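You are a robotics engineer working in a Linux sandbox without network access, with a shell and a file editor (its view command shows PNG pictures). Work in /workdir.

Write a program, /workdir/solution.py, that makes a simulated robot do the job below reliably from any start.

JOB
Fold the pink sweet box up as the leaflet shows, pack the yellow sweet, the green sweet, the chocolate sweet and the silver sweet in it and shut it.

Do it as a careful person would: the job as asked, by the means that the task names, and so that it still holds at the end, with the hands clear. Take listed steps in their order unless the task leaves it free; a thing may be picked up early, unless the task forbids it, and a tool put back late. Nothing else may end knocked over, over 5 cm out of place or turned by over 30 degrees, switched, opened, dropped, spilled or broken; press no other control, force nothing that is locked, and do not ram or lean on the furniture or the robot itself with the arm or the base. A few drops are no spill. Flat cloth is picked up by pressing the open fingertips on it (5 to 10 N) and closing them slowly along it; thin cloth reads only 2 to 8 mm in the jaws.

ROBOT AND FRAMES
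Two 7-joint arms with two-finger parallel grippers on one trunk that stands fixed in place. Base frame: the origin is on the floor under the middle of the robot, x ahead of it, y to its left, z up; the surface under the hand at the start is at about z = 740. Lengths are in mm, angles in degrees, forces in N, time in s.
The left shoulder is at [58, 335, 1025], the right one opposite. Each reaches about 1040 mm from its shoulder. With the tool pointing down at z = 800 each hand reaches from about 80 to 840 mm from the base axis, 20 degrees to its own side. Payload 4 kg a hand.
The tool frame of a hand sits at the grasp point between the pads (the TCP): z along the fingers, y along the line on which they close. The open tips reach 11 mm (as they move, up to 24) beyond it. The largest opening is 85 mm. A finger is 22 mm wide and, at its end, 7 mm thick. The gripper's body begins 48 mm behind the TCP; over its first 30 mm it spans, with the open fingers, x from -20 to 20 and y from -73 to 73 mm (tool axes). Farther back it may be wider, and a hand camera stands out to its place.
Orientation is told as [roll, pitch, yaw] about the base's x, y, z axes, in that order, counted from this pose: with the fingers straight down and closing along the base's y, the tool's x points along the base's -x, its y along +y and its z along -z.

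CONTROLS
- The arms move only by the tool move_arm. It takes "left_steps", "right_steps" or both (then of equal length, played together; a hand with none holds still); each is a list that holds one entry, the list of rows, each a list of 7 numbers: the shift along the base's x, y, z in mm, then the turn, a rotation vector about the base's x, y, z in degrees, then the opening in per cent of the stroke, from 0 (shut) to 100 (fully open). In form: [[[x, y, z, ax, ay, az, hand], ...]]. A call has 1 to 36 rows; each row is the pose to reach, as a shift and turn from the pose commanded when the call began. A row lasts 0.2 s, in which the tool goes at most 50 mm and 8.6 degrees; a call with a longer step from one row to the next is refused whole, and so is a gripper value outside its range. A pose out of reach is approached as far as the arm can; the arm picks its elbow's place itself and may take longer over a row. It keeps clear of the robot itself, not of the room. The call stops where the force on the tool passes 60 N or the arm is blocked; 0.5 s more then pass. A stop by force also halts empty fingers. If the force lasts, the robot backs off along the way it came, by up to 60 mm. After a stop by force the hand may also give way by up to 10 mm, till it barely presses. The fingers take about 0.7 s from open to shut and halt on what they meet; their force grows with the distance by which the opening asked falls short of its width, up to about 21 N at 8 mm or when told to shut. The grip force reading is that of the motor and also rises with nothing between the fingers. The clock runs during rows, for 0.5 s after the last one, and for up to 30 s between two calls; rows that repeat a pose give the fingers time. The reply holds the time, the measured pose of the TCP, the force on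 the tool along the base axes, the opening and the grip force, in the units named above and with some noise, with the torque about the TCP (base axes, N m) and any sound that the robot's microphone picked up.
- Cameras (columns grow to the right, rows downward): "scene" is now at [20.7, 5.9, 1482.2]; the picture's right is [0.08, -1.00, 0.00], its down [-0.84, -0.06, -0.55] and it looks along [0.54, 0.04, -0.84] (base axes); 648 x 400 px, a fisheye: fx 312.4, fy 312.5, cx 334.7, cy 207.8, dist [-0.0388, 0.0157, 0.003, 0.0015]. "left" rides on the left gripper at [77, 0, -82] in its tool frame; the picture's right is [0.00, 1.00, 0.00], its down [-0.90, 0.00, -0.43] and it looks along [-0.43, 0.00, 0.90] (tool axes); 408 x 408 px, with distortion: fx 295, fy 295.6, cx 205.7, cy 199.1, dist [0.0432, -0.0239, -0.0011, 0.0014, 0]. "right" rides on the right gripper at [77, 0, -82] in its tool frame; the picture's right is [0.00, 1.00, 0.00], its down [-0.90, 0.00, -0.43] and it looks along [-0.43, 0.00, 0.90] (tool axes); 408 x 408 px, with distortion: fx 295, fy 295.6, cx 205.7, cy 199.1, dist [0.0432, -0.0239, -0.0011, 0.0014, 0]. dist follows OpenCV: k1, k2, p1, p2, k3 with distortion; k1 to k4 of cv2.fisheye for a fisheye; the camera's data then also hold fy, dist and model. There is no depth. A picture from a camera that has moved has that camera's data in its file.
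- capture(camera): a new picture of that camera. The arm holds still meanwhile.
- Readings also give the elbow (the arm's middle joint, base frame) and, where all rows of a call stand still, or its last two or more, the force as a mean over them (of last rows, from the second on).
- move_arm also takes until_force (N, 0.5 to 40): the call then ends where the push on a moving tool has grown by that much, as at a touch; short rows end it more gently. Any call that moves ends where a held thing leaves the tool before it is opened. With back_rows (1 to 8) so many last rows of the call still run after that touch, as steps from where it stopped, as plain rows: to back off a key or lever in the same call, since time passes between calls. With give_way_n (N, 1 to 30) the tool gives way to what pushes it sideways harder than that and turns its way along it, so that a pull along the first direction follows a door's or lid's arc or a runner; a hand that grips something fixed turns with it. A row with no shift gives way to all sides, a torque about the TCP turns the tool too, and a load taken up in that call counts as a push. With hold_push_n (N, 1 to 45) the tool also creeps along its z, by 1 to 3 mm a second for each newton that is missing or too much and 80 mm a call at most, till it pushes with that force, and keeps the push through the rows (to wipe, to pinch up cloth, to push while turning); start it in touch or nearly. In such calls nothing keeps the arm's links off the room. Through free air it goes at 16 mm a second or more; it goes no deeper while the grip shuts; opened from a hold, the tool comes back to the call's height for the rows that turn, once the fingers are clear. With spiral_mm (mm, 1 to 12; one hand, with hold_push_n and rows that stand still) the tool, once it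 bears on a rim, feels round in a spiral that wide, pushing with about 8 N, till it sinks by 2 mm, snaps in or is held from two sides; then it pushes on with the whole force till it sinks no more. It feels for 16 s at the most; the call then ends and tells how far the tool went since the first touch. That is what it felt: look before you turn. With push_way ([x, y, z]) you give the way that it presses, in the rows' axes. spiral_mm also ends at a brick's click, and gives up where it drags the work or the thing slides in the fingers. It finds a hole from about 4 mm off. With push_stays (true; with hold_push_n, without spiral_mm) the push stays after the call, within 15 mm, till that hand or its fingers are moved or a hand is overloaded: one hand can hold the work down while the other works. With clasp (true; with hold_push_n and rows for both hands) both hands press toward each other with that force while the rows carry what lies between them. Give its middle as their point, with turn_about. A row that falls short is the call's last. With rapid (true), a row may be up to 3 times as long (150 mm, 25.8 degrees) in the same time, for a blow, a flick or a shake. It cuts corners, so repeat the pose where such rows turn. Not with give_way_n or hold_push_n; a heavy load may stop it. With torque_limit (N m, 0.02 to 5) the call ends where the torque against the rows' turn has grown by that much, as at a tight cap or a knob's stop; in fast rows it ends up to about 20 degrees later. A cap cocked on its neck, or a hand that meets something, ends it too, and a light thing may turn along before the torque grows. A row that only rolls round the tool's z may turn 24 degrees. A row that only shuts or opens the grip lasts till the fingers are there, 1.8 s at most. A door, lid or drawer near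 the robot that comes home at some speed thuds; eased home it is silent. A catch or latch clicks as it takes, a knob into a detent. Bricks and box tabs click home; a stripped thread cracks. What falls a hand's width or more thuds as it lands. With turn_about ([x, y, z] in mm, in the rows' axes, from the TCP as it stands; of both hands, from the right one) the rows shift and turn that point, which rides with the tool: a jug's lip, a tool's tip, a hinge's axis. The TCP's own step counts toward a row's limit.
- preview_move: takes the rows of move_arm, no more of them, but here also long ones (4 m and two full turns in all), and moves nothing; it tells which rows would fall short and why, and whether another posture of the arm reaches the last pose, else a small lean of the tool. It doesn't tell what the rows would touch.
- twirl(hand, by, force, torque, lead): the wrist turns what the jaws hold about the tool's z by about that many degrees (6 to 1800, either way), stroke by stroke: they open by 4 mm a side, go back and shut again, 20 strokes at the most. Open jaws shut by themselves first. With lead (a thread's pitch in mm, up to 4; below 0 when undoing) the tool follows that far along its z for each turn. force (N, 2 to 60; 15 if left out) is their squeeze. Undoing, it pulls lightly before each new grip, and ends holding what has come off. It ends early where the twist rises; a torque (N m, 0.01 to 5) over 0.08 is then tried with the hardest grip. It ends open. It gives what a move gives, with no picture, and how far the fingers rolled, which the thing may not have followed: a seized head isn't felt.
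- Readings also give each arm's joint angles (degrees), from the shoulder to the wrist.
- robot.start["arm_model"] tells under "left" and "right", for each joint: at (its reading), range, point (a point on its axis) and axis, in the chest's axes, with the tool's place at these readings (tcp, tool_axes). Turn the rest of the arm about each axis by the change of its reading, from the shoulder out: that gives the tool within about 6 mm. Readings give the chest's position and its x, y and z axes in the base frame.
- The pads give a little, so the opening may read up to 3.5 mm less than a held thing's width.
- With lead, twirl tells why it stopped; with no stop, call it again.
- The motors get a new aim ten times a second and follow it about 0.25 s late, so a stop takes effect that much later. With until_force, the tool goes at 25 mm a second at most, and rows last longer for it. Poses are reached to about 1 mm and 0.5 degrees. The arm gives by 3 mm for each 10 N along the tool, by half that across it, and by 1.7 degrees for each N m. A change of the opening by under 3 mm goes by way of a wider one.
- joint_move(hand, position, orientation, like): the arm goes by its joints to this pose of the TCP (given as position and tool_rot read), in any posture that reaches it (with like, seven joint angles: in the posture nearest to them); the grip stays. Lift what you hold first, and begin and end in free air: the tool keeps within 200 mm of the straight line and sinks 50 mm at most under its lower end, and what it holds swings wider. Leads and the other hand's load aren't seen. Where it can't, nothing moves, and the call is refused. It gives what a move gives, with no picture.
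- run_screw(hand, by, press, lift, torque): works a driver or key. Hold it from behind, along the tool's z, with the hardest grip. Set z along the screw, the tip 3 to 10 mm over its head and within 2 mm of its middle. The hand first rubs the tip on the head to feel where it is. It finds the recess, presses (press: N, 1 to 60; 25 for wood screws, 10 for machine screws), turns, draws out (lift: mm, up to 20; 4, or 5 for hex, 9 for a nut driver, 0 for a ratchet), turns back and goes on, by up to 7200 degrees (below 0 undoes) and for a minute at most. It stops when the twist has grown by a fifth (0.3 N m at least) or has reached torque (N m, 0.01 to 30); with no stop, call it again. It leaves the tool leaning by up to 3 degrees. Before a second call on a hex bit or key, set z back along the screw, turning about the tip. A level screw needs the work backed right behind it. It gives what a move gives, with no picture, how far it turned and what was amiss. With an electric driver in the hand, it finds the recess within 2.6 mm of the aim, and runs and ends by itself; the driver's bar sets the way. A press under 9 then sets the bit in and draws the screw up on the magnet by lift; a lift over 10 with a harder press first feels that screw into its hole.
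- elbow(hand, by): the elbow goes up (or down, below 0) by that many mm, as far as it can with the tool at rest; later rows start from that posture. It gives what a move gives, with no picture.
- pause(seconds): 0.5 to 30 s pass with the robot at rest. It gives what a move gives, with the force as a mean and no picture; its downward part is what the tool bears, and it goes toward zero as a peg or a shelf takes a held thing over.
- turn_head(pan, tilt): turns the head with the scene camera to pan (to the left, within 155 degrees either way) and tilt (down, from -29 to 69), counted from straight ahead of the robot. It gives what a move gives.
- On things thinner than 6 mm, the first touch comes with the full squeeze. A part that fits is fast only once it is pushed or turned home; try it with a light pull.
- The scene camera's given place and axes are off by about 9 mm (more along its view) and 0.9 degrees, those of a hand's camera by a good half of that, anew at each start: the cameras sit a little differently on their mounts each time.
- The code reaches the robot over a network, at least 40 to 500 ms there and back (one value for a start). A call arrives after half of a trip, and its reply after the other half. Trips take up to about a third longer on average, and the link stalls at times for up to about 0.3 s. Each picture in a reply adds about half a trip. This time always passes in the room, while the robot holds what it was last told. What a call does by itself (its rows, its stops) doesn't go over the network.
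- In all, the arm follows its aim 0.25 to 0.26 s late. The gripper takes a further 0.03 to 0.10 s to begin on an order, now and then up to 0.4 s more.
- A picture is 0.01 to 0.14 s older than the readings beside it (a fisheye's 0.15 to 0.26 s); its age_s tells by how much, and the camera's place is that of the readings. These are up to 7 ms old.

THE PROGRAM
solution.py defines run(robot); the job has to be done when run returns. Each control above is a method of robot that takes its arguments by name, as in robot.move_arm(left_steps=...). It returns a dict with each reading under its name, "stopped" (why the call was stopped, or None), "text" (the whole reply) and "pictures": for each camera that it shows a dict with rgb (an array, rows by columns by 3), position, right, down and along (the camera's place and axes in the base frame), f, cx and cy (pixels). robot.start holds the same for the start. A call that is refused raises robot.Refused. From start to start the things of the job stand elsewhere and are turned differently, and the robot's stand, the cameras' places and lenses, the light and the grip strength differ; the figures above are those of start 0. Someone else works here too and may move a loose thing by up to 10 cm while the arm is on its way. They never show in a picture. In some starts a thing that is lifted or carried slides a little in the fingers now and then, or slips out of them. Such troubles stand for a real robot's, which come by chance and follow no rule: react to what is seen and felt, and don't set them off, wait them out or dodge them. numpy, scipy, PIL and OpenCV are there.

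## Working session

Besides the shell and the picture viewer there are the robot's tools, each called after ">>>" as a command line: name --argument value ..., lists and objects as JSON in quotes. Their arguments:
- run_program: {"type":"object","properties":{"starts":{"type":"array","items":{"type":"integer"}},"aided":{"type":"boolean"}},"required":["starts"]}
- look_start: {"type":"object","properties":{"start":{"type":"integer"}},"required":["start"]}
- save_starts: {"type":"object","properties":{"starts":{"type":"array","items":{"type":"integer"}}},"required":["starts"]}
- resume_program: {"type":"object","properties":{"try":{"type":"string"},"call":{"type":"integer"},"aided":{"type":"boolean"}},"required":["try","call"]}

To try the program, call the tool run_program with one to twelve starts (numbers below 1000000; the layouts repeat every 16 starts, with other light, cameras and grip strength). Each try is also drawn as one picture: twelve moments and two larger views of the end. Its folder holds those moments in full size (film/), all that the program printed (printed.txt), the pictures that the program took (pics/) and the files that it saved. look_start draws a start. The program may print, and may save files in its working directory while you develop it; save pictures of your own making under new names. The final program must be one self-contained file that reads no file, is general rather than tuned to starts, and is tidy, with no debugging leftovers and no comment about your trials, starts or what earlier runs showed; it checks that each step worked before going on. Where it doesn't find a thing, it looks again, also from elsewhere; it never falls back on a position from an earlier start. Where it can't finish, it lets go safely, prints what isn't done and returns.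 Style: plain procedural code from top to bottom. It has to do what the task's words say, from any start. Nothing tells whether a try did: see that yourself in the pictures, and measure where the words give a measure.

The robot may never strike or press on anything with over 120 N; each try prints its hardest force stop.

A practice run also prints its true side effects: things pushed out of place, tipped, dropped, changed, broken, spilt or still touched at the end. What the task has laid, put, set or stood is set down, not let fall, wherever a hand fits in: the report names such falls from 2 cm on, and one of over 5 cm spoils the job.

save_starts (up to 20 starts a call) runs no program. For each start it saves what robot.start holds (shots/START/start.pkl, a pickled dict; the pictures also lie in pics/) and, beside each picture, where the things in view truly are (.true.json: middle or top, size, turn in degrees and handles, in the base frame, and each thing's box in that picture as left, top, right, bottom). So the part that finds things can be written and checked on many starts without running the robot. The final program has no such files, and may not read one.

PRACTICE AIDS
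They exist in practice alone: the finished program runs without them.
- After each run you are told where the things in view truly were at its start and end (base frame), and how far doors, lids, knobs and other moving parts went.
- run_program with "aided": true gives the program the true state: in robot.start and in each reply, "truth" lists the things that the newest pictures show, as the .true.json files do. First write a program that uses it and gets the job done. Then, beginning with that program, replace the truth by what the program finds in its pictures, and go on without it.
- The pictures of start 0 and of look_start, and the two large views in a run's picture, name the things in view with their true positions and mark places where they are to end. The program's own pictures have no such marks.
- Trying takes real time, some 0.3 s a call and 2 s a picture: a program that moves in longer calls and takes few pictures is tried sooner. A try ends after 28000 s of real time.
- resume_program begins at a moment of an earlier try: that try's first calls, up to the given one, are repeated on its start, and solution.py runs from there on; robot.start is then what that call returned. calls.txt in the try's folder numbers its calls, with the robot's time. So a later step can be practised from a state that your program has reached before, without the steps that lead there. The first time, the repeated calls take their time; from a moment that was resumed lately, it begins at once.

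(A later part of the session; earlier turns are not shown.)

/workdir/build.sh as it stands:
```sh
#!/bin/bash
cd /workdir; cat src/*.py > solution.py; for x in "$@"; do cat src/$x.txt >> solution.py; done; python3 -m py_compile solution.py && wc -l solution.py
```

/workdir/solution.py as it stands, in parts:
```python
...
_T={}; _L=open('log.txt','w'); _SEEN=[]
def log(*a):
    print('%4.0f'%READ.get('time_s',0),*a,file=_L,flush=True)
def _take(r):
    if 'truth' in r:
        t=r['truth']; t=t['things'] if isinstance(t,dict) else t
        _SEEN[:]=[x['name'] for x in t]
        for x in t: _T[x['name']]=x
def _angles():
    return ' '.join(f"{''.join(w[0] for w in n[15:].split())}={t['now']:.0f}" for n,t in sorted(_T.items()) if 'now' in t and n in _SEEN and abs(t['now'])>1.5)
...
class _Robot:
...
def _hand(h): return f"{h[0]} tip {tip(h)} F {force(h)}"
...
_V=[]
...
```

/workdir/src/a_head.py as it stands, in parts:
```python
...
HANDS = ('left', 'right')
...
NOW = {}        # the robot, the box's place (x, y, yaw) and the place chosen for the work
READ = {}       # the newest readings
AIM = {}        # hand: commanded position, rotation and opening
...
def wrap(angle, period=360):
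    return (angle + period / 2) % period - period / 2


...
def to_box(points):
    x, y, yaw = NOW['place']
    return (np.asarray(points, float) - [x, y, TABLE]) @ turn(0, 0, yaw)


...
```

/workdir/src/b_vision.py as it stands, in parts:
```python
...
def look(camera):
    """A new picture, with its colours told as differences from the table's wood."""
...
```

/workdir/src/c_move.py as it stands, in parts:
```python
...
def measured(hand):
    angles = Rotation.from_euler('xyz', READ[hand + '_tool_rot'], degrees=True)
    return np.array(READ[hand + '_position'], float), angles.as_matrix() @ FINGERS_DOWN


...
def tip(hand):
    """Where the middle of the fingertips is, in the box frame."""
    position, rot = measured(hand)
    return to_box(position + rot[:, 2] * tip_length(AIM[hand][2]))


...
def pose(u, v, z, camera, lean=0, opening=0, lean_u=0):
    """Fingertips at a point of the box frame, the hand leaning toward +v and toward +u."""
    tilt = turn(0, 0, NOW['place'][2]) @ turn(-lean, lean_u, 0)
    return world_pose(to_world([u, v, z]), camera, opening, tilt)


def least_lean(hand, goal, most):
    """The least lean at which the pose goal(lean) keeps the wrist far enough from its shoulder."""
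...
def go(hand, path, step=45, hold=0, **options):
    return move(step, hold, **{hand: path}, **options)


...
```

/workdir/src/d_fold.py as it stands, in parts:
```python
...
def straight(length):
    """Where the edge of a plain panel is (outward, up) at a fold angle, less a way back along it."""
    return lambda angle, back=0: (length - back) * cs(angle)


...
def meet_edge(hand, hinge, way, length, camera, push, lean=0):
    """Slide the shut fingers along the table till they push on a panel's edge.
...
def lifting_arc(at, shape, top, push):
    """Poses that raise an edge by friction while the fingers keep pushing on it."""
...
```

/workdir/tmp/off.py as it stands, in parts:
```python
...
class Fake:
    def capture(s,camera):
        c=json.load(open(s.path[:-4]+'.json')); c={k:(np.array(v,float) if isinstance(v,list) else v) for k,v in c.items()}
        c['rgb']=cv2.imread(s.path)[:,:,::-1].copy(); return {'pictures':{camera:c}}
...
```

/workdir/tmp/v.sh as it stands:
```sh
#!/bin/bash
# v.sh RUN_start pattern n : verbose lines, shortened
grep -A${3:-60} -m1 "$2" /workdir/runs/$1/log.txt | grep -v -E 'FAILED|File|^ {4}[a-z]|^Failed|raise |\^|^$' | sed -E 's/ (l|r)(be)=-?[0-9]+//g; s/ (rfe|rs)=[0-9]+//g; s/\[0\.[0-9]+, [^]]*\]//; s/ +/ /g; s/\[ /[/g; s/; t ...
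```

>>> run_program --starts '[12]' --aided true

```text
start 12: the program ran to its end; ended at 390 s after 203 calls; force stops 0; side effects: none; picture: runs/074_start12/film.png
truly, at the start (base frame, mm): pink sweet box middle [471.0, -122.0, 741.0], turned -177.0 degrees; yellow sweet middle [637.0, 182.0, 753.0], turned 153.0 degrees; pink sweet box inside top [471.0, -124.0, 743.0], turned -177.0 degrees; green sweet middle [570.0, 215.0, 753.0], turned 153.0 degrees; chocolate sweet middle [603.0, 116.0, 753.0], turned 153.0 degrees; silver sweet middle [537.0, 149.0, 752.0], turned 153.0 degrees; pink sweet box back wall middle [476.0, -224.0, 741.0], turned to -0.0 degrees (shut 90.0, open 0.0); sweets tray middle [587.0, 165.0, 746.0], turned 153.0 degrees; pink sweet box left back ear middle [592.0, -218.0, 741.0], turned to 0.0 degrees (shut 90.0, open 0.0); pink sweet box lid middle [480.0, -321.0, 741.0], turned to 0.0 degrees (shut 90.0, open 0.0); pink sweet box left side middle [588.0, -117.0, 741.0], turned to 0.0 degrees (shut 90.0, open 0.0); pink sweet box left lid wing middle [587.0, -319.0, 741.0], turned to 0.0 degrees (shut 90.0, open 0.0); pink sweet box right back ear middle [359.0, -229.0, 741.0], turned to 0.0 degrees (shut 90.0, open 0.0); pink sweet box right side middle [354.0, -127.0, 741.0], turned to 0.0 degrees (shut 90.0, open 0.0); pink sweet box right lid wing middle [374.0, -329.0, 741.0], turned to 0.0 degrees (shut 90.0, open 0.0); pink sweet box inner wall middle [463.0, 37.0, 741.0], turned to -0.0 degrees (shut 90.0, open 0.0)
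truly, at the end (base frame, mm): pink sweet box middle [450.0, -138.0, 742.0], turned -173.0 degrees; yellow sweet middle [637.0, 182.0, 753.0], turned 153.0 degrees; pink sweet box inside top [450.0, -140.0, 743.0], turned -173.0 degrees; green sweet middle [570.0, 215.0, 753.0], turned 153.0 degrees; chocolate sweet middle [603.0, 116.0, 753.0], turned 153.0 degrees; silver sweet middle [537.0, 149.0, 752.0], turned 153.0 degrees; pink sweet box lid flap middle [484.0, -428.0, 742.0], turned to 0.0 degrees (shut 90.0, open 0.0); pink sweet box back wall middle [462.0, -240.0, 742.0], turned to -0.0 degrees (shut 90.0, open 0.0); pink sweet box right lid wing middle [368.0, -351.0, 742.0], turned to 1.4 degrees (shut 90.0, open 0.0); pink sweet box lid middle [473.0, -336.0, 741.0], turned to 0.0 degrees (shut 90.0, open 0.0); pink sweet box left side middle [567.0, -124.0, 742.0], turned to -0.0 degrees (shut 90.0, open 0.0); pink sweet box left back ear middle [578.0, -226.0, 742.0], turned to 0.0 degrees (shut 90.0, open 0.0); pink sweet box right side middle [334.0, -151.0, 742.0], turned to 0.0 degrees (shut 90.0, open 0.0); pink sweet box right back ear middle [346.0, -252.0, 742.0], turned to 0.0 degrees (shut 90.0, open 0.0); pink sweet box front wall middle [439.0, -36.0, 742.0], turned to 0.0 degrees (shut 90.0, open 0.0); pink sweet box left lid wing middle [579.0, -327.0, 742.0], turned to 0.5 degrees (shut 90.0, open 0.0)
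truly, parts that move: pink sweet box back wall turns from 90 (shut) to 0 (open) degrees: -0 at the start, -0.1 to -0 on the way, -0 at the end; pink sweet box left back ear turns from 90 (shut) to 0 (open) degrees: 0 at the start, 0 to 0 on the way, 0 at the end; pink sweet box lid turns from 90 (shut) to 0 (open) degrees: 0 at the start, 0 to 0.2 on the way, 0 at the end; pink sweet box left side turns from 90 (shut) to 0 (open) degrees: 0 at the start, 0 to 0 on the way, -0 at the end; pink sweet box left lid wing turns from 90 (shut) to 0 (open) degrees: 0 at the start, 0 to 0.5 on the way, 0.5 at the end; pink sweet box right back ear turns from 90 (shut) to 0 (open) degrees: 0 at the start, 0 to 0 on the way, 0 at the end; pink sweet box right side turns from 90 (shut) to 0 (open) degrees: 0 at the start, 0 to 0 on the way, 0 at the end; pink sweet box right lid wing turns from 90 (shut) to 0 (open) degrees: 0 at the start, 0 to 8.8 on the way, 1.4 at the end
Stopped, as x. Not done: folding it up, packing the sweets, shutting the lid.
```

```bash
cd /workdir; grep -E "edge|lifted|lean|locate" runs/074_start12/log.txt | sed -E 's/ +/ /g; s/\[ /[/g; s/mis .*//; s/locate [0-9]+ \(.*\) //; s/edge \(.*\)//' | tail -n +3 | awk '/lifted|lean/{print p $0; p=""; next}{p=p $0}' | cut -c1-200
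```

```text
 78 moved 0.5 err [0.7 0.3 0.3]  86 moved 0.6 err [1.1 0.3 0.2]  86 lean -9
 92 moved 2.3 err [-0.5 -0. -0. ]  100  off -0.7 r tip [-138.6 -226.8 0.9] F [-13.2 -0.8 3. ] 102 lifted r tip [-137.9 -227. 5.5] F [-12.9 -2.9 -0.4] rlw=7
 104 moved 0.4 err [-0.4 -0.1 0. ]  113  off -1.9 r tip [-137.4 -226.1 0.9] F [-10.1 0.5 -0.8] 115 lifted r tip [-136.7 -226.2 6. ] F [-12.3 -1.4 -0.1] rlw=8
 118 moved 1.8 err [-0.7 -0.4 -0.4]  126  off -0.5 r tip [-138.8 -226.5 0.8] F [-11.4 -0.8 -0.5] 128 lifted r tip [-137.7 -226.6 6.6] F [-10.4 -0.9 -1.5] rlw=9
 130 moved 0.7 err [-0.9 -0.3 -0.2]  139  off -0.9 r tip [-138.4 -225.7 1. ] F [-10.4 0.2 0.5] 141 lifted r tip [-137.4 -225.9 6.1] F [-11.8 -0.9 -1.4] rlw=8
 143 moved 1.2 err [-1.2 -0.3 0.1]  152  off -0.6 r tip [-138.7 -225.4 1.1] F [-12. -1.9 1.1] 154 lifted r tip [-137.6 -225.9 6.4] F [-10.7 0.4 -1.4] rlw=8
 156 moved 0.7 err [-1.3 -0.4 -0.6]  164  off -0.6 r tip [-138.7 -225.1 0.6] F [-11.1 0.2 2.1] 165 lifted r tip [-137.9 -225.3 6.9] F [-11.8 -0.4 -0.4] rlw=9
 178 moved 2.2 err [-0. -0.1 -0.2]  186 moved 0.7 err [0.5 -0.2 -0.3]  186 lean -5
 191 moved 2.3 err [-1. -0.3 -0.6]  200  off -1.3 r tip [-138. -227.5 0.4] F [-10.6 -2.3 -0.8] 201 lifted r tip [-137.5 -227.5 4.3] F [-10.5 -1.2 -1.1] rlw=6
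 204 moved 1.2 err [-1.3 -0.6 -0.2]  214  off -1.3 r tip [-138. -226.7 0.6] F [-10.2 0.7 0.7] 216 lifted r tip [-136.6 -227.2 3.3] F [-12.1 -4. -1. ] rlw=5
 218 moved 1.9 err [-0.5 -0.1 -0.7]  228  off -0.5 r tip [-138.8 -226.7 0.5] F [-11.1 0.5 -0.3] 230 lifted r tip [-138.1 -226.9 3.4] F [-11.8 -1.1 -0.3] rlw=5
 233 moved 0.9 err [-0.7 -0.2 -0.4]  243  off -1.9 r tip [-137.4 -227.1 0.4] F [-11.6 -0.1 0. ] 245 lifted r tip [-137.4 -227. 3. ] F [-11.5 -1. 0.1] rlw=5
 247 moved 1.7 err [-1.2 -0.1 0.1]  258  off -2.0 r tip [-137.3 -227. 1. ] F [-11.7 0.8 -0.1] 260 lifted r tip [-136.5 -227. 3.4] F [-13.7 -1.6 -0.3] rlw=6
 262 moved 2.7 err [-1.1 -0.1 -0.2]  271  off -0.9 r tip [-138.4 -226.5 0.7] F [-11.6 -0.9 0.3] 272 lifted r tip [-137.7 -227. 3.1] F [-12.7 -0.9 -1.2] rlw=5
 285 moved 2.8 err [0.2 0.2 0.4]  292 moved 0.5 err [0.5 0.1 0.3]  292 lean 0
 298 moved 2.3 err [-0.9 -0.6 0.1]  307  off -2.2 r tip [-137.1 -225.8 0.1] F [-10.2 -1.1 0. ] 308 lifted r tip [-135.6 -226.5 4.1] F [-10.8 -3.1 -1.5] rlw=6
 311 moved 2.0 err [-0.8 0.5 -0.2]  320  off -1.1 r tip [-138.2 -224.8 0.1] F [-10.4 0.5 -0.4] 321 lifted r tip [-137.1 -225.6 2.8] F [-12.3 -2.5 0.3] rlw=5
 324 moved 1.2 err [-1.1 0.4 -0.8]  332  off -1.0 r tip [-138.3 -225. 0.5] F [-10. 0.1 0.6] 334 lifted r tip [-137.5 -225.3 3.7] F [-10.7 -0.3 -1.4] rlw=6
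 336 moved 1.1 err [-1.2 0.1 -0.5]  346  off -0.8 r tip [-138.5 -224.6 0.3] F [-10.5 0.5 2.1] 348 lifted r tip [-137.3 -225.4 2.6] F [-11.2 -0.8 -0.7] rlw=4
 350 moved 1.7 err [-0.5 0.4 -0. ]  359  off -0.3 r tip [-139. -225. 0.2] F [-11. -1.2 1.1] 360 lifted r tip [-138.6 -224.9 2.4] F [-12.7 -1.9 -0.9] rlw=4
 363 moved 0.3 err [-0.6 0.4 0. ]  373  off -1.2 r tip [-138.1 -225.5 0.1] F [-12.1 1. 1.3] 375 lifted r tip [-137.7 -225.5 2.6] F [-11.5 -2.7 -1.1] rlw=5
```

```bash
cd /workdir; awk '$2>360 && $2<396' runs/070_start12/calls.txt | tr '\n' ';'; cat > src/x5.txt <<'E'
def run(robot):
    robot=_Robot(robot); look0=None; NOW['robot']=robot; READ.update(robot.start)
    _take(robot.capture(camera='scene')); READ.update(robot.pause(seconds=0.5)); robot.start=dict(READ,**{k:v for k,v in robot.start.items() if k not in READ})
    b=_T['pink sweet box']; NOW['place']=np.array([*b['centre'][:2],wrap(b['yaw']+180)])
    for h in HANDS: AIM[h]=(*measured(h),0)
    s=-1; log('arm_model' in robot.start, READ['right_elbow'],READ['right_joint angles'])
    lean = -least_lean('right', lambda a: pose(s * 148, -225, 3, 0, -a), 36); log('lean',lean)
    go('right', [pose(s * 50, -280, 100, 0, lean), pose(s * 146, -235, 80, 0, lean)]); look('right'); _V.append(1)
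    for i in range(4):
        at = meet_edge('right', (s * 87.5, -225), (s, 0), 40, 0, 12, lean); log(READ['right_elbow'],READ['right_joint angles'])
        arc=lifting_arc(at, straight(40), 47, 12)
        go('right', arc[:4] if i<3 else arc)
        go('right', [at(50,8),at(50,80)],15)
E
./build.sh debug x5
```

```text
163 363.3 s move_arm;164 366.9 s move_arm;165 367.3 s capture;166 367.9 s capture;167 371.5 s move_arm;168 373.8 s move_arm;169 377.7 s move_arm;170 380.9 s move_arm;171 387.0 s move_arm;172 390.8 s move_arm;173 393.5 s move_arm;174 393.9 s capture;175 394.5 s capture;1212 solution.py
```

>>> resume_program --try "070_start12" --call 164 --aided true

```text
start 12: the program ran to its end; ended at 414 s after 24 calls; force stops 0; side effects: sweet box lid is still touched; picture: runs/075_start12/film.png
truly, at the start (base frame, mm): pink sweet box middle [471.0, -122.0, 741.0], turned -177.0 degrees; yellow sweet middle [637.0, 182.0, 753.0], turned 153.0 degrees; pink sweet box inside top [471.0, -124.0, 743.0], turned -177.0 degrees; green sweet middle [570.0, 215.0, 753.0], turned 153.0 degrees; chocolate sweet middle [603.0, 116.0, 753.0], turned 153.0 degrees; silver sweet middle [537.0, 149.0, 752.0], turned 153.0 degrees; pink sweet box back wall middle [476.0, -224.0, 741.0], turned to -0.0 degrees (shut 90.0, open 0.0); sweets tray middle [587.0, 165.0, 746.0], turned 153.0 degrees; pink sweet box left back ear middle [592.0, -218.0, 741.0], turned to 0.0 degrees (shut 90.0, open 0.0); pink sweet box lid middle [480.0, -321.0, 741.0], turned to 0.0 degrees (shut 90.0, open 0.0); pink sweet box left side middle [588.0, -117.0, 741.0], turned to 0.0 degrees (shut 90.0, open 0.0); pink sweet box left lid wing middle [587.0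, -319.0, 741.0], turned to 0.0 degrees (shut 90.0, open 0.0); pink sweet box right back ear middle [359.0, -229.0, 741.0], turned to 0.0 degrees (shut 90.0, open 0.0); pink sweet box right side middle [354.0, -127.0, 741.0], turned to 0.0 degrees (shut 90.0, open 0.0); pink sweet box right lid wing middle [374.0, -329.0, 741.0], turned to 0.0 degrees (shut 90.0, open 0.0); pink sweet box inner wall middle [463.0, 37.0, 741.0], turned to -0.0 degrees (shut 90.0, open 0.0)
truly, at the end (base frame, mm): pink sweet box middle [450.0, -147.0, 742.0], turned -179.0 degrees; yellow sweet middle [637.0, 182.0, 753.0], turned 153.0 degrees; pink sweet box inside top [450.0, -148.0, 743.0], turned -179.0 degrees; green sweet middle [570.0, 215.0, 753.0], turned 153.0 degrees; chocolate sweet middle [603.0, 116.0, 753.0], turned 153.0 degrees; silver sweet middle [537.0, 149.0, 752.0], turned 153.0 degrees; pink sweet box back wall middle [451.0, -249.0, 741.0], turned to -0.2 degrees (shut 90.0, open 0.0); pink sweet box lid middle [452.0, -346.0, 741.0], turned to 0.2 degrees (shut 90.0, open 0.0); pink sweet box right back ear middle [387.0, -224.0, 767.0], turned to 83.9 degrees (shut 90.0, open 0.0); pink sweet box left lid wing middle [537.0, -348.0, 761.0], turned to 94.6 degrees (shut 90.0, open 0.0); pink sweet box right lid wing middle [346.0, -350.0, 747.0], turned to 17.2 degrees (shut 90.0, open 0.0); pink sweet box lid flap middle [453.0, -438.0, 742.0], turned to 0.1 degrees (shut 90.0, open 0.0); pink sweet box left side middle [542.0, -146.0, 767.0], turned to 89.6 degrees (shut 90.0, open 0.0); pink sweet box right side middle [358.0, -148.0, 767.0], turned to 89.5 degrees (shut 90.0, open 0.0); pink sweet box inner wall middle [449.0, -77.0, 768.0], turned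 to 92.3 degrees (shut 90.0, open 0.0); pink sweet box wall top middle [449.0, -73.0, 793.0], turned to 86.8 degrees (shut 90.0, open 0.0)
truly, parts that move: pink sweet box back wall turns from 90 (shut) to 0 (open) degrees: -0 at the start, -0.2 to 2.1 on the way, -0.2 at the end; pink sweet box left back ear turns from 90 (shut) to 0 (open) degrees: 0 at the start, -78.9 to 151.5 on the way, 80.8 at the end; pink sweet box lid turns from 90 (shut) to 0 (open) degrees: 0 at the start, -0.3 to 0.2 on the way, 0.2 at the end; pink sweet box left side turns from 90 (shut) to 0 (open) degrees: 0 at the start, 0 to 161.5 on the way, 89.6 at the end; pink sweet box left lid wing turns from 90 (shut) to 0 (open) degrees: 0 at the start, 0 to 172 on the way, 94.6 at the end; pink sweet box right back ear turns from 90 (shut) to 0 (open) degrees: 0 at the start, -78.9 to 158.4 on the way, 83.9 at the end; pink sweet box right side turns from 90 (shut) to 0 (open) degrees: 0 at the start, 0 to 161.4 on the way, 89.5 at the end; pink sweet box right lid wing turns from 90 (shut) to 0 (open) degrees: 0 at the start, 0 to 41 on the way, 17.2 at the end
```

```bash
cd /workdir; tmp/v.sh 075_start12 "." 40 | sed -E 's/ (fw|iw|wt|lfe|ls)=[0-9]+//g'
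```

```text
 364 True [328.6, -420.1, 1335.6] [-17.3, 42.7, -23.0, 82.0, 18.3, 59.1, -9.7]
 364 lean -15
 369 . 5 r tip [-144.8 -225. 9.2] F [-0.2 -0.3 -0.1] w0.0 llw=95 
 373 . 6 r tip [-139.5 -226. 1.1] F [-14.2 -4.3 5.1] w0.0 llw=95 
 375 . 7 r tip [-139.4 -226. 1.2] F [-13. -2.1 1.8] w0.0 llw=95 
 375 edge (-87.5, -225) off 0.1 r tip [-139.4 -226. 1.2] F [-13. -2.1 1.8]
 375 [227.2, -521.7, 1357.8] [-47.3, 37.8, -27.3, 136.6, 10.5, 16.2, 13.0]
 376 . 8 r tip [-137.9 -226.2 10.3] F [-9.8 -3. -1.5] w0.0 llw=95 rlw=13 
 379 . 9 r tip [-147.5 -224.6 81. ] F [0.5 0.6 0.3] w0.0 llw=95 
 380 . 10 r tip [-149.8 -223.6 8.7] F [-0.1 -0.4 -0.4] w0.0 llw=95 
 384 . 11 r tip [-138.8 -225.4 0.9] F [-11.8 -0.1 5.3] w0.0 llw=95 
 386 . 12 r tip [-138.3 -225.6 1.1] F [-11.6 1. 1.9] w0.0 llw=95 
 386 edge (-87.5, -225) off -1.0 r tip [-138.3 -225.6 1.1] F [-11.6 1. 1.9]
 386 [228.8, -520.9, 1359.8] [-47.5, 38.0, -27.4, 136.3, 10.1, 16.5, 13.7]
 388 . 13 r tip [-135.8 -226.4 9.8] F [-11.2 -1. -1. ] w0.0 llw=95 rlw=12 
 390 . 14 r tip [-148.1 -225.1 80. ] F [0.5 -1. 0.7] w0.0 llw=95 
 392 . 15 r tip [-150.6 -226.4 8.2] F [0. -0.2 0.2] w0.0 llw=95 
 396 . 16 r tip [-137. -225.7 0.9] F [-9.2 -0.7 1.5] w0.0 llw=95 
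 397 . 17 r tip [-136.8 -225.7 1. ] F [-12. -1. 1.6] w0.0 llw=95 
 397 edge (-87.5, -225) off -2.5 r tip [-136.8 -225.7 1. ] F [-12. -1. 1.6]
 397 [226.1, -521.4, 1359.0] [-47.6, 38.2, -28.0, 136.0, 11.6, 16.9, 11.8]
 399 . 18 r tip [-134.2 -226.4 10.1] F [-12.8 -2.1 -1.1] w0.0 llw=95 rlw=13 
 401 . 19 r tip [-146.1 -225.8 79.7] F [0.5 -0.3 -0.8] w0.0 llw=95 
 403 . 20 r tip [-149. -226.8 11.5] F [0. -0.8 0.7] w0.0 llw=95 
 407 . 21 r tip [-135.5 -225.5 0.9] F [-7.3 -1.3 1.5] w0.0 llw=95 
 408 . 22 r tip [-135.4 -225.5 1. ] F [-12.2 -0.5 1.6] w0.0 llw=95 
 408 edge (-87.5, -225) off -3.9 r tip [-135.4 -225.5 1. ] F [-12.2 -0.5 1.6]
 408 [231.6, -523.5, 1356.3] [-47.3, 38.1, -27.7, 135.9, 10.9, 16.7, 12.4]
 411 . 23 r tip [-124.4 -225.8 29.2] F [-12.4 -0.6 4.1] w0.0 llw=95 rlw=41 
 414 . 24 r tip [-143.7 -225.9 81.4] F [-0.2 0.7 -0.1] w0.0 llw=95 rlw=17 
```

```bash
cd /workdir; cat > src/x5.txt <<'E'
def run(robot):
    robot=_Robot(robot); NOW['robot']=robot; READ.update(robot.start)
    _take(robot.capture(camera='scene')); robot.capture(camera='right'); robot.capture(camera='left')
    b=_T['pink sweet box']; NOW['place']=np.array([*b['centre'][:2],wrap(b['yaw']+180)])
    for h in HANDS: AIM[h]=(*measured(h),0)
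    log(_hand('right'),_hand('left'),_angles(),READ['right_elbow'],READ['right_joint angles'],READ['text'][-200:])
E
./build.sh debug x5
```

```text
1205 solution.py
```

>>> resume_program --try "070_start12" --call 170 --aided true

```text
start 12: the program ran to its end; ended at 377 s after 3 calls; force stops 0; side effects: sweet box lid is still touched; picture: runs/076_start12/film.png
truly, at the start (base frame, mm): pink sweet box middle [471.0, -122.0, 741.0], turned -177.0 degrees; yellow sweet middle [637.0, 182.0, 753.0], turned 153.0 degrees; pink sweet box inside top [471.0, -124.0, 743.0], turned -177.0 degrees; green sweet middle [570.0, 215.0, 753.0], turned 153.0 degrees; chocolate sweet middle [603.0, 116.0, 753.0], turned 153.0 degrees; silver sweet middle [537.0, 149.0, 752.0], turned 153.0 degrees; pink sweet box back wall middle [476.0, -224.0, 741.0], turned to -0.0 degrees (shut 90.0, open 0.0); sweets tray middle [587.0, 165.0, 746.0], turned 153.0 degrees; pink sweet box left back ear middle [592.0, -218.0, 741.0], turned to 0.0 degrees (shut 90.0, open 0.0); pink sweet box lid middle [480.0, -321.0, 741.0], turned to 0.0 degrees (shut 90.0, open 0.0); pink sweet box left side middle [588.0, -117.0, 741.0], turned to 0.0 degrees (shut 90.0, open 0.0); pink sweet box left lid wing middle [587.0, -319.0, 741.0], turned to 0.0 degrees (shut 90.0, open 0.0); pink sweet box right back ear middle [359.0, -229.0, 741.0], turned to 0.0 degrees (shut 90.0, open 0.0); pink sweet box right side middle [354.0, -127.0, 741.0], turned to 0.0 degrees (shut 90.0, open 0.0); pink sweet box right lid wing middle [374.0, -329.0, 741.0], turned to 0.0 degrees (shut 90.0, open 0.0); pink sweet box inner wall middle [463.0, 37.0, 741.0], turned to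 -0.0 degrees (shut 90.0, open 0.0)
truly, at the end (base frame, mm): pink sweet box middle [450.0, -147.0, 742.0], turned 179.0 degrees; yellow sweet middle [637.0, 182.0, 753.0], turned 153.0 degrees; pink sweet box inside top [450.0, -149.0, 743.0], turned 179.0 degrees; green sweet middle [570.0, 215.0, 753.0], turned 153.0 degrees; chocolate sweet middle [603.0, 116.0, 753.0], turned 153.0 degrees; silver sweet middle [537.0, 149.0, 752.0], turned 153.0 degrees; pink sweet box back wall middle [448.0, -249.0, 741.0], turned to -0.2 degrees (shut 90.0, open 0.0); pink sweet box right lid wing middle [340.0, -348.0, 742.0], turned to 0.4 degrees (shut 90.0, open 0.0); pink sweet box lid middle [447.0, -346.0, 741.0], turned to 0.2 degrees (shut 90.0, open 0.0); pink sweet box left back ear middle [512.0, -226.0, 767.0], turned to 80.8 degrees (shut 90.0, open 0.0); pink sweet box right back ear middle [385.0, -222.0, 767.0], turned to 83.9 degrees (shut 90.0, open 0.0); pink sweet box left lid wing middle [532.0, -351.0, 761.0], turned to 94.6 degrees (shut 90.0, open 0.0); pink sweet box lid flap middle [445.0, -439.0, 742.0], turned to 0.1 degrees (shut 90.0, open 0.0); pink sweet box left side middle [542.0, -149.0, 767.0], turned to 89.6 degrees (shut 90.0, open 0.0); pink sweet box right side middle [358.0, -146.0, 767.0], turned to 89.5 degrees (shut 90.0, open 0.0); pink sweet box wall top middle [451.0, -74.0, 793.0], turned to 86.8 degrees (shut 90.0, open 0.0)
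truly, parts that move: pink sweet box back wall turns from 90 (shut) to 0 (open) degrees: -0 at the start, -0.2 to -0 on the way, -0.2 at the end; pink sweet box left back ear turns from 90 (shut) to 0 (open) degrees: 0 at the start, 0 to 80.8 on the way, 80.8 at the end; pink sweet box lid turns from 90 (shut) to 0 (open) degrees: 0 at the start, 0 to 0.2 on the way, 0.2 at the end; pink sweet box left side turns from 90 (shut) to 0 (open) degrees: 0 at the start, 0 to 89.6 on the way, 89.6 at the end; pink sweet box left lid wing turns from 90 (shut) to 0 (open) degrees: 0 at the start, 0 to 94.6 on the way, 94.6 at the end; pink sweet box right back ear turns from 90 (shut) to 0 (open) degrees: 0 at the start, 0 to 83.9 on the way, 83.9 at the end; pink sweet box right side turns from 90 (shut) to 0 (open) degrees: 0 at the start, 0 to 89.5 on the way, 89.5 at the end; pink sweet box right lid wing turns from 90 (shut) to 0 (open) degrees: 0 at the start, 0 to 0.4 on the way, 0.4 at the end
```

```bash
cd /workdir; cat runs/076_start12/log.txt | cut -c1-400; ls runs/076_start12/pics
```

```text
 376 r tip [-123.3 -224.8   31.6] F [ 0.3  0.2 -1.6] l tip [   1.1 -147.9    6.8] F [-0.4  1.7 34.1] lbe=81 llw=95 ls=90 rbe=84 rs=90 wt=87 [199.6, -512.1, 1376.6] [-50.9, 33.6, -32.4, 133.5, 6.6, 23.4, 15.0] oints allow a turn about the tool's z of: [270.0, -230.0]
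chest position: [-0.6, 0.4, 1024.8]
chest axes: [[1.0, 0.0, 0.0005], [0.0, 1.0, -0.0003], [-0.0005, 0.0003, 1.0]]
head pan, tilt: [-7.9, 55.1]
208_scene.json
208_scene.png
209_right.json
209_right.png
210_left.json
210_left.png
```

```bash
cd /workdir; cat > src/x5.txt <<'E'
def run(robot):
    global go
    robot=_Robot(robot); NOW['robot']=robot; READ.update(robot.start)
    robot.capture(camera='scene'); robot.capture(camera='right')
    b=_T['pink sweet box']; NOW['place']=np.array([*b['centre'][:2],wrap(b['yaw']+180)])
    for h in HANDS: AIM[h]=(*measured(h),0)
    NOW['place'][:2]+=(tip('right')-[-140.4,-225.1,0])[:2]
    log(_hand('right'),READ['right_tool_rot'],NOW['place'],b['centre'])
    s=-1; lean = -least_lean('right', lambda a: pose(s * 148, -225, 3, 0, -a), 36); log('lean',lean)
    real=go
    def fake(hand,path,*a,**k): AIM[hand]=path[-1] if isinstance(path,list) else path
    go=fake
    at = meet_edge('right', (s * 87.5, -225), (s, 0), 40, 0, 12, lean); go=real; _V.append(1)
    log('      cmd',to_box(AIM['right'][0]+24*AIM['right'][1][:,2]))
    arc=lifting_arc(at, straight(40), 47, 12)
    for p in arc[:6]: go('right', p); log('      cmd',to_box(AIM['right'][0]+24*AIM['right'][1][:,2]),_T['pink sweet box right lid wing']['now'])
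E
./build.sh debug x5
```

```text
1215 solution.py
```

>>> resume_program --try "070_start12" --call 169 --aided true

```text
start 12: the program ran to its end; ended at 380 s after 8 calls; force stops 0; side effects: sweet box lid is still touched; picture: runs/077_start12/film.png
truly, at the start (base frame, mm): pink sweet box middle [471.0, -122.0, 741.0], turned -177.0 degrees; yellow sweet middle [637.0, 182.0, 753.0], turned 153.0 degrees; pink sweet box inside top [471.0, -124.0, 743.0], turned -177.0 degrees; green sweet middle [570.0, 215.0, 753.0], turned 153.0 degrees; chocolate sweet middle [603.0, 116.0, 753.0], turned 153.0 degrees; silver sweet middle [537.0, 149.0, 752.0], turned 153.0 degrees; pink sweet box back wall middle [476.0, -224.0, 741.0], turned to -0.0 degrees (shut 90.0, open 0.0); sweets tray middle [587.0, 165.0, 746.0], turned 153.0 degrees; pink sweet box left back ear middle [592.0, -218.0, 741.0], turned to 0.0 degrees (shut 90.0, open 0.0); pink sweet box lid middle [480.0, -321.0, 741.0], turned to 0.0 degrees (shut 90.0, open 0.0); pink sweet box left side middle [588.0, -117.0, 741.0], turned to 0.0 degrees (shut 90.0, open 0.0); pink sweet box left lid wing middle [587.0, -319.0, 741.0], turned to 0.0 degrees (shut 90.0, open 0.0); pink sweet box right back ear middle [359.0, -229.0, 741.0], turned to 0.0 degrees (shut 90.0, open 0.0); pink sweet box right side middle [354.0, -127.0, 741.0], turned to 0.0 degrees (shut 90.0, open 0.0); pink sweet box right lid wing middle [374.0, -329.0, 741.0], turned to 0.0 degrees (shut 90.0, open 0.0); pink sweet box inner wall middle [463.0, 37.0, 741.0], turned to -0.0 degrees (shut 90.0, open 0.0)
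truly, at the end (base frame, mm): pink sweet box middle [450.0, -147.0, 742.0], turned 179.0 degrees; yellow sweet middle [637.0, 182.0, 753.0], turned 153.0 degrees; pink sweet box inside top [450.0, -149.0, 743.0], turned 179.0 degrees; green sweet middle [570.0, 215.0, 753.0], turned 153.0 degrees; chocolate sweet middle [603.0, 116.0, 753.0], turned 153.0 degrees; silver sweet middle [537.0, 149.0, 752.0], turned 153.0 degrees; pink sweet box back wall middle [449.0, -249.0, 741.0], turned to -0.2 degrees (shut 90.0, open 0.0); pink sweet box right lid wing middle [341.0, -348.0, 742.0], turned to 0.8 degrees (shut 90.0, open 0.0); pink sweet box lid middle [448.0, -346.0, 741.0], turned to 0.2 degrees (shut 90.0, open 0.0); pink sweet box left back ear middle [513.0, -226.0, 767.0], turned to 80.8 degrees (shut 90.0, open 0.0); pink sweet box right back ear middle [386.0, -223.0, 767.0], turned to 83.9 degrees (shut 90.0, open 0.0); pink sweet box left lid wing middle [533.0, -350.0, 761.0], turned to 94.6 degrees (shut 90.0, open 0.0); pink sweet box lid flap middle [447.0, -439.0, 742.0], turned to 0.1 degrees (shut 90.0, open 0.0); pink sweet box left side middle [542.0, -148.0, 767.0], turned to 89.6 degrees (shut 90.0, open 0.0); pink sweet box right side middle [358.0, -146.0, 767.0], turned to 89.5 degrees (shut 90.0, open 0.0); pink sweet box wall top middle [451.0, -74.0, 793.0], turned to 86.8 degrees (shut 90.0, open 0.0)
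truly, parts that move: pink sweet box back wall turns from 90 (shut) to 0 (open) degrees: -0 at the start, -0.2 to -0 on the way, -0.2 at the end; pink sweet box left back ear turns from 90 (shut) to 0 (open) degrees: 0 at the start, 0 to 80.8 on the way, 80.8 at the end; pink sweet box lid turns from 90 (shut) to 0 (open) degrees: 0 at the start, 0 to 0.2 on the way, 0.2 at the end; pink sweet box left side turns from 90 (shut) to 0 (open) degrees: 0 at the start, 0 to 89.6 on the way, 89.6 at the end; pink sweet box left lid wing turns from 90 (shut) to 0 (open) degrees: 0 at the start, 0 to 94.6 on the way, 94.6 at the end; pink sweet box right back ear turns from 90 (shut) to 0 (open) degrees: 0 at the start, 0 to 83.9 on the way, 83.9 at the end; pink sweet box right side turns from 90 (shut) to 0 (open) degrees: 0 at the start, 0 to 89.5 on the way, 89.5 at the end; pink sweet box right lid wing turns from 90 (shut) to 0 (open) degrees: 0 at the start, 0 to 16 on the way, 0.8 at the end
```

```bash
cd /workdir; tmp/v.sh 077_start12 "." 40 | sed -E 's/ (fw|iw|wt|lfe|ls)=[0-9]+//g'
```

```text
 372 r tip [-140.4 -225.1 1.4] F [-11.2 -0.9 0.6] [-16.0, -1.3, 179.3] [449.2 -144.7 -1. ] [450.0, -147.0, 742.0]
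 372 lean -16
 372 edge (-87.5, -225) off 1.1 r tip [-140.4 -225.1 1.4] F [-11.2 -0.9 0.6]
 372 cmd [-131.1 -227. 1.5]
 375 . 3 r tip [-139.4 -225.6 3.4] F [-10.3 -1.1 -0.5] w0.2 llw=95 rlw=3 
 375 cmd [-130.6 -227.1 3.3] 2.7
 376 . 4 r tip [-139.3 -225.4 5.1] F [-11.3 -1.2 -0.2] w0.2 llw=95 rlw=5 
 376 cmd [-130.5 -227.1 5.1] 5.2
 377 . 5 r tip [-138.3 -226.1 7.8] F [-8.2 1.8 -1.4] w0.2 llw=95 rlw=9 
 377 cmd [-130.1 -227.1 8. ] 8.7
 378 . 6 r tip [-137.4 -226.3 11. ] F [-8.9 -0.7 -1. ] w0.2 llw=95 rlw=13 
 378 cmd [-129.2 -227.2 11.9] 13.1
 379 . 7 r tip [-136.5 -225.8 14.4] F [-8.9 -1. -0.7] w0.2 llw=95 rlw=16 
 379 cmd [-128.2 -227.2 15.4] 16.0
 380 . 8 r tip [-128.5 -227.5 18.9] F [0.5 0.2 -0.1] w0.2 llw=95 
 380 cmd [-126.9 -227.1 18.7] 0.8
```

```bash
cd /workdir
cat > src/x5.txt <<'E'
def run(robot):
    robot=_Robot(robot); NOW['robot']=robot; READ.update(robot.start)
    robot.capture(camera='scene')
    b=_T['pink sweet box']; NOW['place']=np.array([*b['centre'][:2],wrap(b['yaw']+180)])
    for h in HANDS: AIM[h]=(*measured(h),0)
    s=-1
    lean = -least_lean('right', lambda a: pose(s * 148, -225, 3, 0, -a), 36); log('lean',lean)
    go('right', [pose(s * 50, -280, 100, 0, lean), pose(s * 146, -235, 80, 0, lean)]); look('right'); _V.append(1)
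    for i,N in enumerate((16,19,16)):
        at = meet_edge('right', (s * 87.5, -225), (s, 0), 40, 0, N, lean)
        arc=lifting_arc(at, straight(40), 47, N)
        if i<2: go('right', arc[:4])
        else:
            go('right', arc[:5]); go('right', arc[5:])
        go('right', [at(50,8),at(50,80)],15)
        look('scene'); b=_T['pink sweet box']; log(b['centre'],b['yaw']); NOW['place']=np.array([*b['centre'][:2],wrap(b['yaw']+180)])
E
./build.sh debug x5
```

```text
1215 solution.py
```

>>> resume_program --try "070_start12" --call 164 --aided true

```text
start 12: the program ran to its end; ended at 408 s after 24 calls; force stops 0; side effects: sweet box lid is still touched; picture: runs/078_start12/film.png
truly, at the start (base frame, mm): pink sweet box middle [471.0, -122.0, 741.0], turned -177.0 degrees; yellow sweet middle [637.0, 182.0, 753.0], turned 153.0 degrees; pink sweet box inside top [471.0, -124.0, 743.0], turned -177.0 degrees; green sweet middle [570.0, 215.0, 753.0], turned 153.0 degrees; chocolate sweet middle [603.0, 116.0, 753.0], turned 153.0 degrees; silver sweet middle [537.0, 149.0, 752.0], turned 153.0 degrees; pink sweet box back wall middle [476.0, -224.0, 741.0], turned to -0.0 degrees (shut 90.0, open 0.0); sweets tray middle [587.0, 165.0, 746.0], turned 153.0 degrees; pink sweet box left back ear middle [592.0, -218.0, 741.0], turned to 0.0 degrees (shut 90.0, open 0.0); pink sweet box lid middle [480.0, -321.0, 741.0], turned to 0.0 degrees (shut 90.0, open 0.0); pink sweet box left side middle [588.0, -117.0, 741.0], turned to 0.0 degrees (shut 90.0, open 0.0); pink sweet box left lid wing middle [587.0, -319.0, 741.0], turned to 0.0 degrees (shut 90.0, open 0.0); pink sweet box right back ear middle [359.0, -229.0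, 741.0], turned to 0.0 degrees (shut 90.0, open 0.0); pink sweet box right side middle [354.0, -127.0, 741.0], turned to 0.0 degrees (shut 90.0, open 0.0); pink sweet box right lid wing middle [374.0, -329.0, 741.0], turned to 0.0 degrees (shut 90.0, open 0.0); pink sweet box inner wall middle [463.0, 37.0, 741.0], turned to -0.0 degrees (shut 90.0, open 0.0)
truly, at the end (base frame, mm): pink sweet box middle [447.0, -144.0, 742.0], turned -175.0 degrees; yellow sweet middle [637.0, 182.0, 753.0], turned 153.0 degrees; pink sweet box inside top [447.0, -146.0, 743.0], turned -175.0 degrees; green sweet middle [570.0, 215.0, 753.0], turned 153.0 degrees; chocolate sweet middle [603.0, 116.0, 753.0], turned 153.0 degrees; silver sweet middle [537.0, 149.0, 752.0], turned 153.0 degrees; pink sweet box back wall middle [455.0, -246.0, 741.0], turned to -0.2 degrees (shut 90.0, open 0.0); pink sweet box lid middle [463.0, -342.0, 741.0], turned to 0.2 degrees (shut 90.0, open 0.0); pink sweet box left back ear middle [517.0, -216.0, 767.0], turned to 80.7 degrees (shut 90.0, open 0.0); pink sweet box right back ear middle [390.0, -225.0, 767.0], turned to 83.9 degrees (shut 90.0, open 0.0); pink sweet box left lid wing middle [549.0, -338.0, 761.0], turned to 94.6 degrees (shut 90.0, open 0.0); pink sweet box right lid wing middle [359.0, -354.0, 748.0], turned to 19.7 degrees (shut 90.0, open 0.0); pink sweet box lid flap middle [471.0, -435.0, 742.0], turned to 0.2 degrees (shut 90.0, open 0.0); pink sweet box right side middle [355.0, -152.0, 767.0], turned to 89.5 degrees (shut 90.0, open 0.0); pink sweet box left side middle [538.0, -136.0, 767.0], turned to 89.6 degrees (shut 90.0, open 0.0); pink sweet box wall top middle [441.0, -71.0, 793.0], turned to 86.8 degrees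 (shut 90.0, open 0.0)
truly, parts that move: pink sweet box back wall turns from 90 (shut) to 0 (open) degrees: -0 at the start, -0.2 to -0 on the way, -0.2 at the end; pink sweet box left back ear turns from 90 (shut) to 0 (open) degrees: 0 at the start, 0 to 80.8 on the way, 80.7 at the end; pink sweet box lid turns from 90 (shut) to 0 (open) degrees: 0 at the start, 0 to 0.2 on the way, 0.2 at the end; pink sweet box left side turns from 90 (shut) to 0 (open) degrees: 0 at the start, 0 to 89.6 on the way, 89.6 at the end; pink sweet box left lid wing turns from 90 (shut) to 0 (open) degrees: 0 at the start, 0 to 94.6 on the way, 94.6 at the end; pink sweet box right back ear turns from 90 (shut) to 0 (open) degrees: 0 at the start, 0 to 83.9 on the way, 83.9 at the end; pink sweet box right side turns from 90 (shut) to 0 (open) degrees: 0 at the start, 0 to 89.5 on the way, 89.5 at the end; pink sweet box right lid wing turns from 90 (shut) to 0 (open) degrees: 0 at the start, 0 to 44.9 on the way, 19.7 at the end
```

```bash
cd /workdir; tmp/v.sh 078_start12 "." 40 | sed -E 's/ (fw|iw|wt|lfe|ls)=[0-9]+//g'
```

```text
 362 lean -15
 368 . 4 r tip [-145.1 -224. 9.7] F [0. -0.2 0.2] w0.0 llw=95 
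 372 . 5 r tip [-137.8 -226.2 1.1] F [-15.9 -3.3 3.9] w0.0 llw=95 
 373 . 6 r tip [-135.8 -226.9 1. ] F [-12.6 -2.6 2.1] w0.0 llw=95 
 375 . 7 r tip [-134.3 -227.6 1.2] F [-15.2 -2.3 2.7] w0.0 llw=95 
 375 edge (-87.5, -225) off -5.0 r tip [-134.3 -227.6 1.2] F [-15.2 -2.3 2.7]
 377 . 8 r tip [-132.2 -227.9 8.7] F [-12.7 -2.1 -1.5] w0.0 llw=95 rlw=11 
 379 . 9 r tip [-141.2 -224.1 81. ] F [-0.3 0.3 -0.4] w0.0 llw=95 
 379 [451.0, -146.0, 742.0] -179.0
 381 . 11 r tip [-147.2 -223.6 10.2] F [-0.4 -0.4 0.3] w0.0 llw=95 
 386 . 12 r tip [-138.5 -226.6 1.2] F [-17.2 -2.2 4.1] w0.0 llw=95 
 387 . 13 r tip [-135.2 -228.1 1.3] F [-15. -3.2 2.2] w0.0 llw=95 
 389 . 14 r tip [-134.5 -228.4 1.3] F [-16.9 -4.4 3.1] w0.0 llw=95 
 389 edge (-87.5, -225) off -4.8 r tip [-134.5 -228.4 1.3] F [-16.9 -4.4 3.1]
 391 . 15 r tip [-130.9 -229.1 9.2] F [-18.4 -6.9 -0.3] w0.0 llw=95 rlw=11 
 393 . 16 r tip [-141.4 -225. 80.7] F [0.1 0.5 -0.5] w0.0 llw=95 
 393 [448.0, -144.0, 742.0] -176.0
 395 . 18 r tip [-146.9 -225.6 9.5] F [0.2 -0.3 0.5] w0.0 llw=95 
 399 . 19 r tip [-140.6 -225.2 1.1] F [-18.1 -2.3 3.5] w0.0 llw=95 
 401 . 20 r tip [-140.4 -225.3 1.1] F [-14.3 -0.6 1.3] w0.0 llw=95 
 401 edge (-87.5, -225) off 1.1 r tip [-140.4 -225.3 1.1] F [-14.3 -0.6 1.3]
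 403 . 21 r tip [-137. -226.8 12.5] F [-15.2 -3.5 -0.8] w0.0 llw=95 rlw=16 
 405 . 22 r tip [-126.8 -226.7 30.5] F [-16. -1.6 10.2] w0.0 llw=95 rlw=45 
 407 . 23 r tip [-148.5 -225.8 82.2] F [0.2 0.4 0.1] w0.0 llw=95 rlw=20 
 407 [447.0, -144.0, 742.0] -175.0
```

```bash
cd /workdir; tmp/v.sh 070_start12 "packed yellow" 8 170;  tmp/v.sh 070_start10 "packed yellow" 14 170; awk '$2>596 && $2<614' runs/070_start12/calls.txt | tr '\n' ';'
```

```text
 583 packed yellow [33.4 -31.6 12. ] (170.0, 0)
 588 match 262 left green 400 0.75 yaw 150 err [-2.3 -1.2]
 592 match 265 left green 130 0.81 yaw 153 err [0.7 -0.2]
 606 match 270 left green 60 0.76 yaw 153 err [-1.3 -0.2]
 613 picked green False (-27.0, 34, 15) w 26.9 f 0.0 l tip [132.4 354. 70.5] F [0.2 -0. 0.8] (array([568., 213., 753.]), 151.0, 0)
 613 ! call 274 move_arm ['stopped in row 1 (left hand): the held thing left the tool']
 624 match 278 left green 130 0.80 yaw 153 err [0. 0.5]
 634 match 283 left green 60 0.81 yaw 150 err [2. 1.5]
 640 picked green True (63.0, 46, 15) w 46.5 f 17.9 l tip [133.1 356.7 68.6] F [0. 0.4 -1.1] (array([569., 214., 817.]), 152.0, 0)
 442 packed yellow [33.4 -29.7 12. ] (-58.0, 0)
 446 match 233 left green 400 0.74 yaw 105 err [1.2 -1.2]
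 450 match 236 left green 130 0.81 yaw 108 err [0.2 -0.2]
 459 match 241 left green 60 0.75 yaw 108 err [-0.8 -0.2]
 465 picked green True (108.0, 34, 15) w 34.8 f 20.9 l tip [2.5 432. 69.4] F [0.2 -0.4 0.6] (array([468., 296., 817.]), -71.0, 0)
 465 ! call 245 move_arm ['stopped in row 14 (left hand): the held thing left the tool']
 472 match 249 left green 130 0.06 yaw 45 err [-10.4 -27.8]
 477 match 252 left green 400 0.76 yaw 96 err [1.6 6.1]
 481 match 255 left green 130 0.79 yaw 99 err [0.6 1.1]
 490 match 260 left green 60 0.70 yaw 99 err [-1.4 2.1]
 496 picked green True (99.0, 34, 15) w 33.8 f 21.7 l tip [-18.4 194.8 69. ] F [0.4 -0.5 -0.8] (array([441., 58., 812.]), -81.0, 0)
 498 locate 266 ('left',) moved 1.0 err [-0.1 3.4 0.7] mis 
 507 match 273 left green 130 0.81 yaw 90 err [0.9 0.4]
 507 packed green [-32.2 -31.1 12. ] (-91.0, 0)
 511 match 276 left chocolate 400 0.26 yaw 9 err [4.5 -30.5]
267 602.2 s joint_move;268 603.5 s move_arm;269 606.2 s move_arm;270 606.7 s capture;271 609.0 s move_arm;272 611.0 s move_arm;273 613.1 s move_arm;
```

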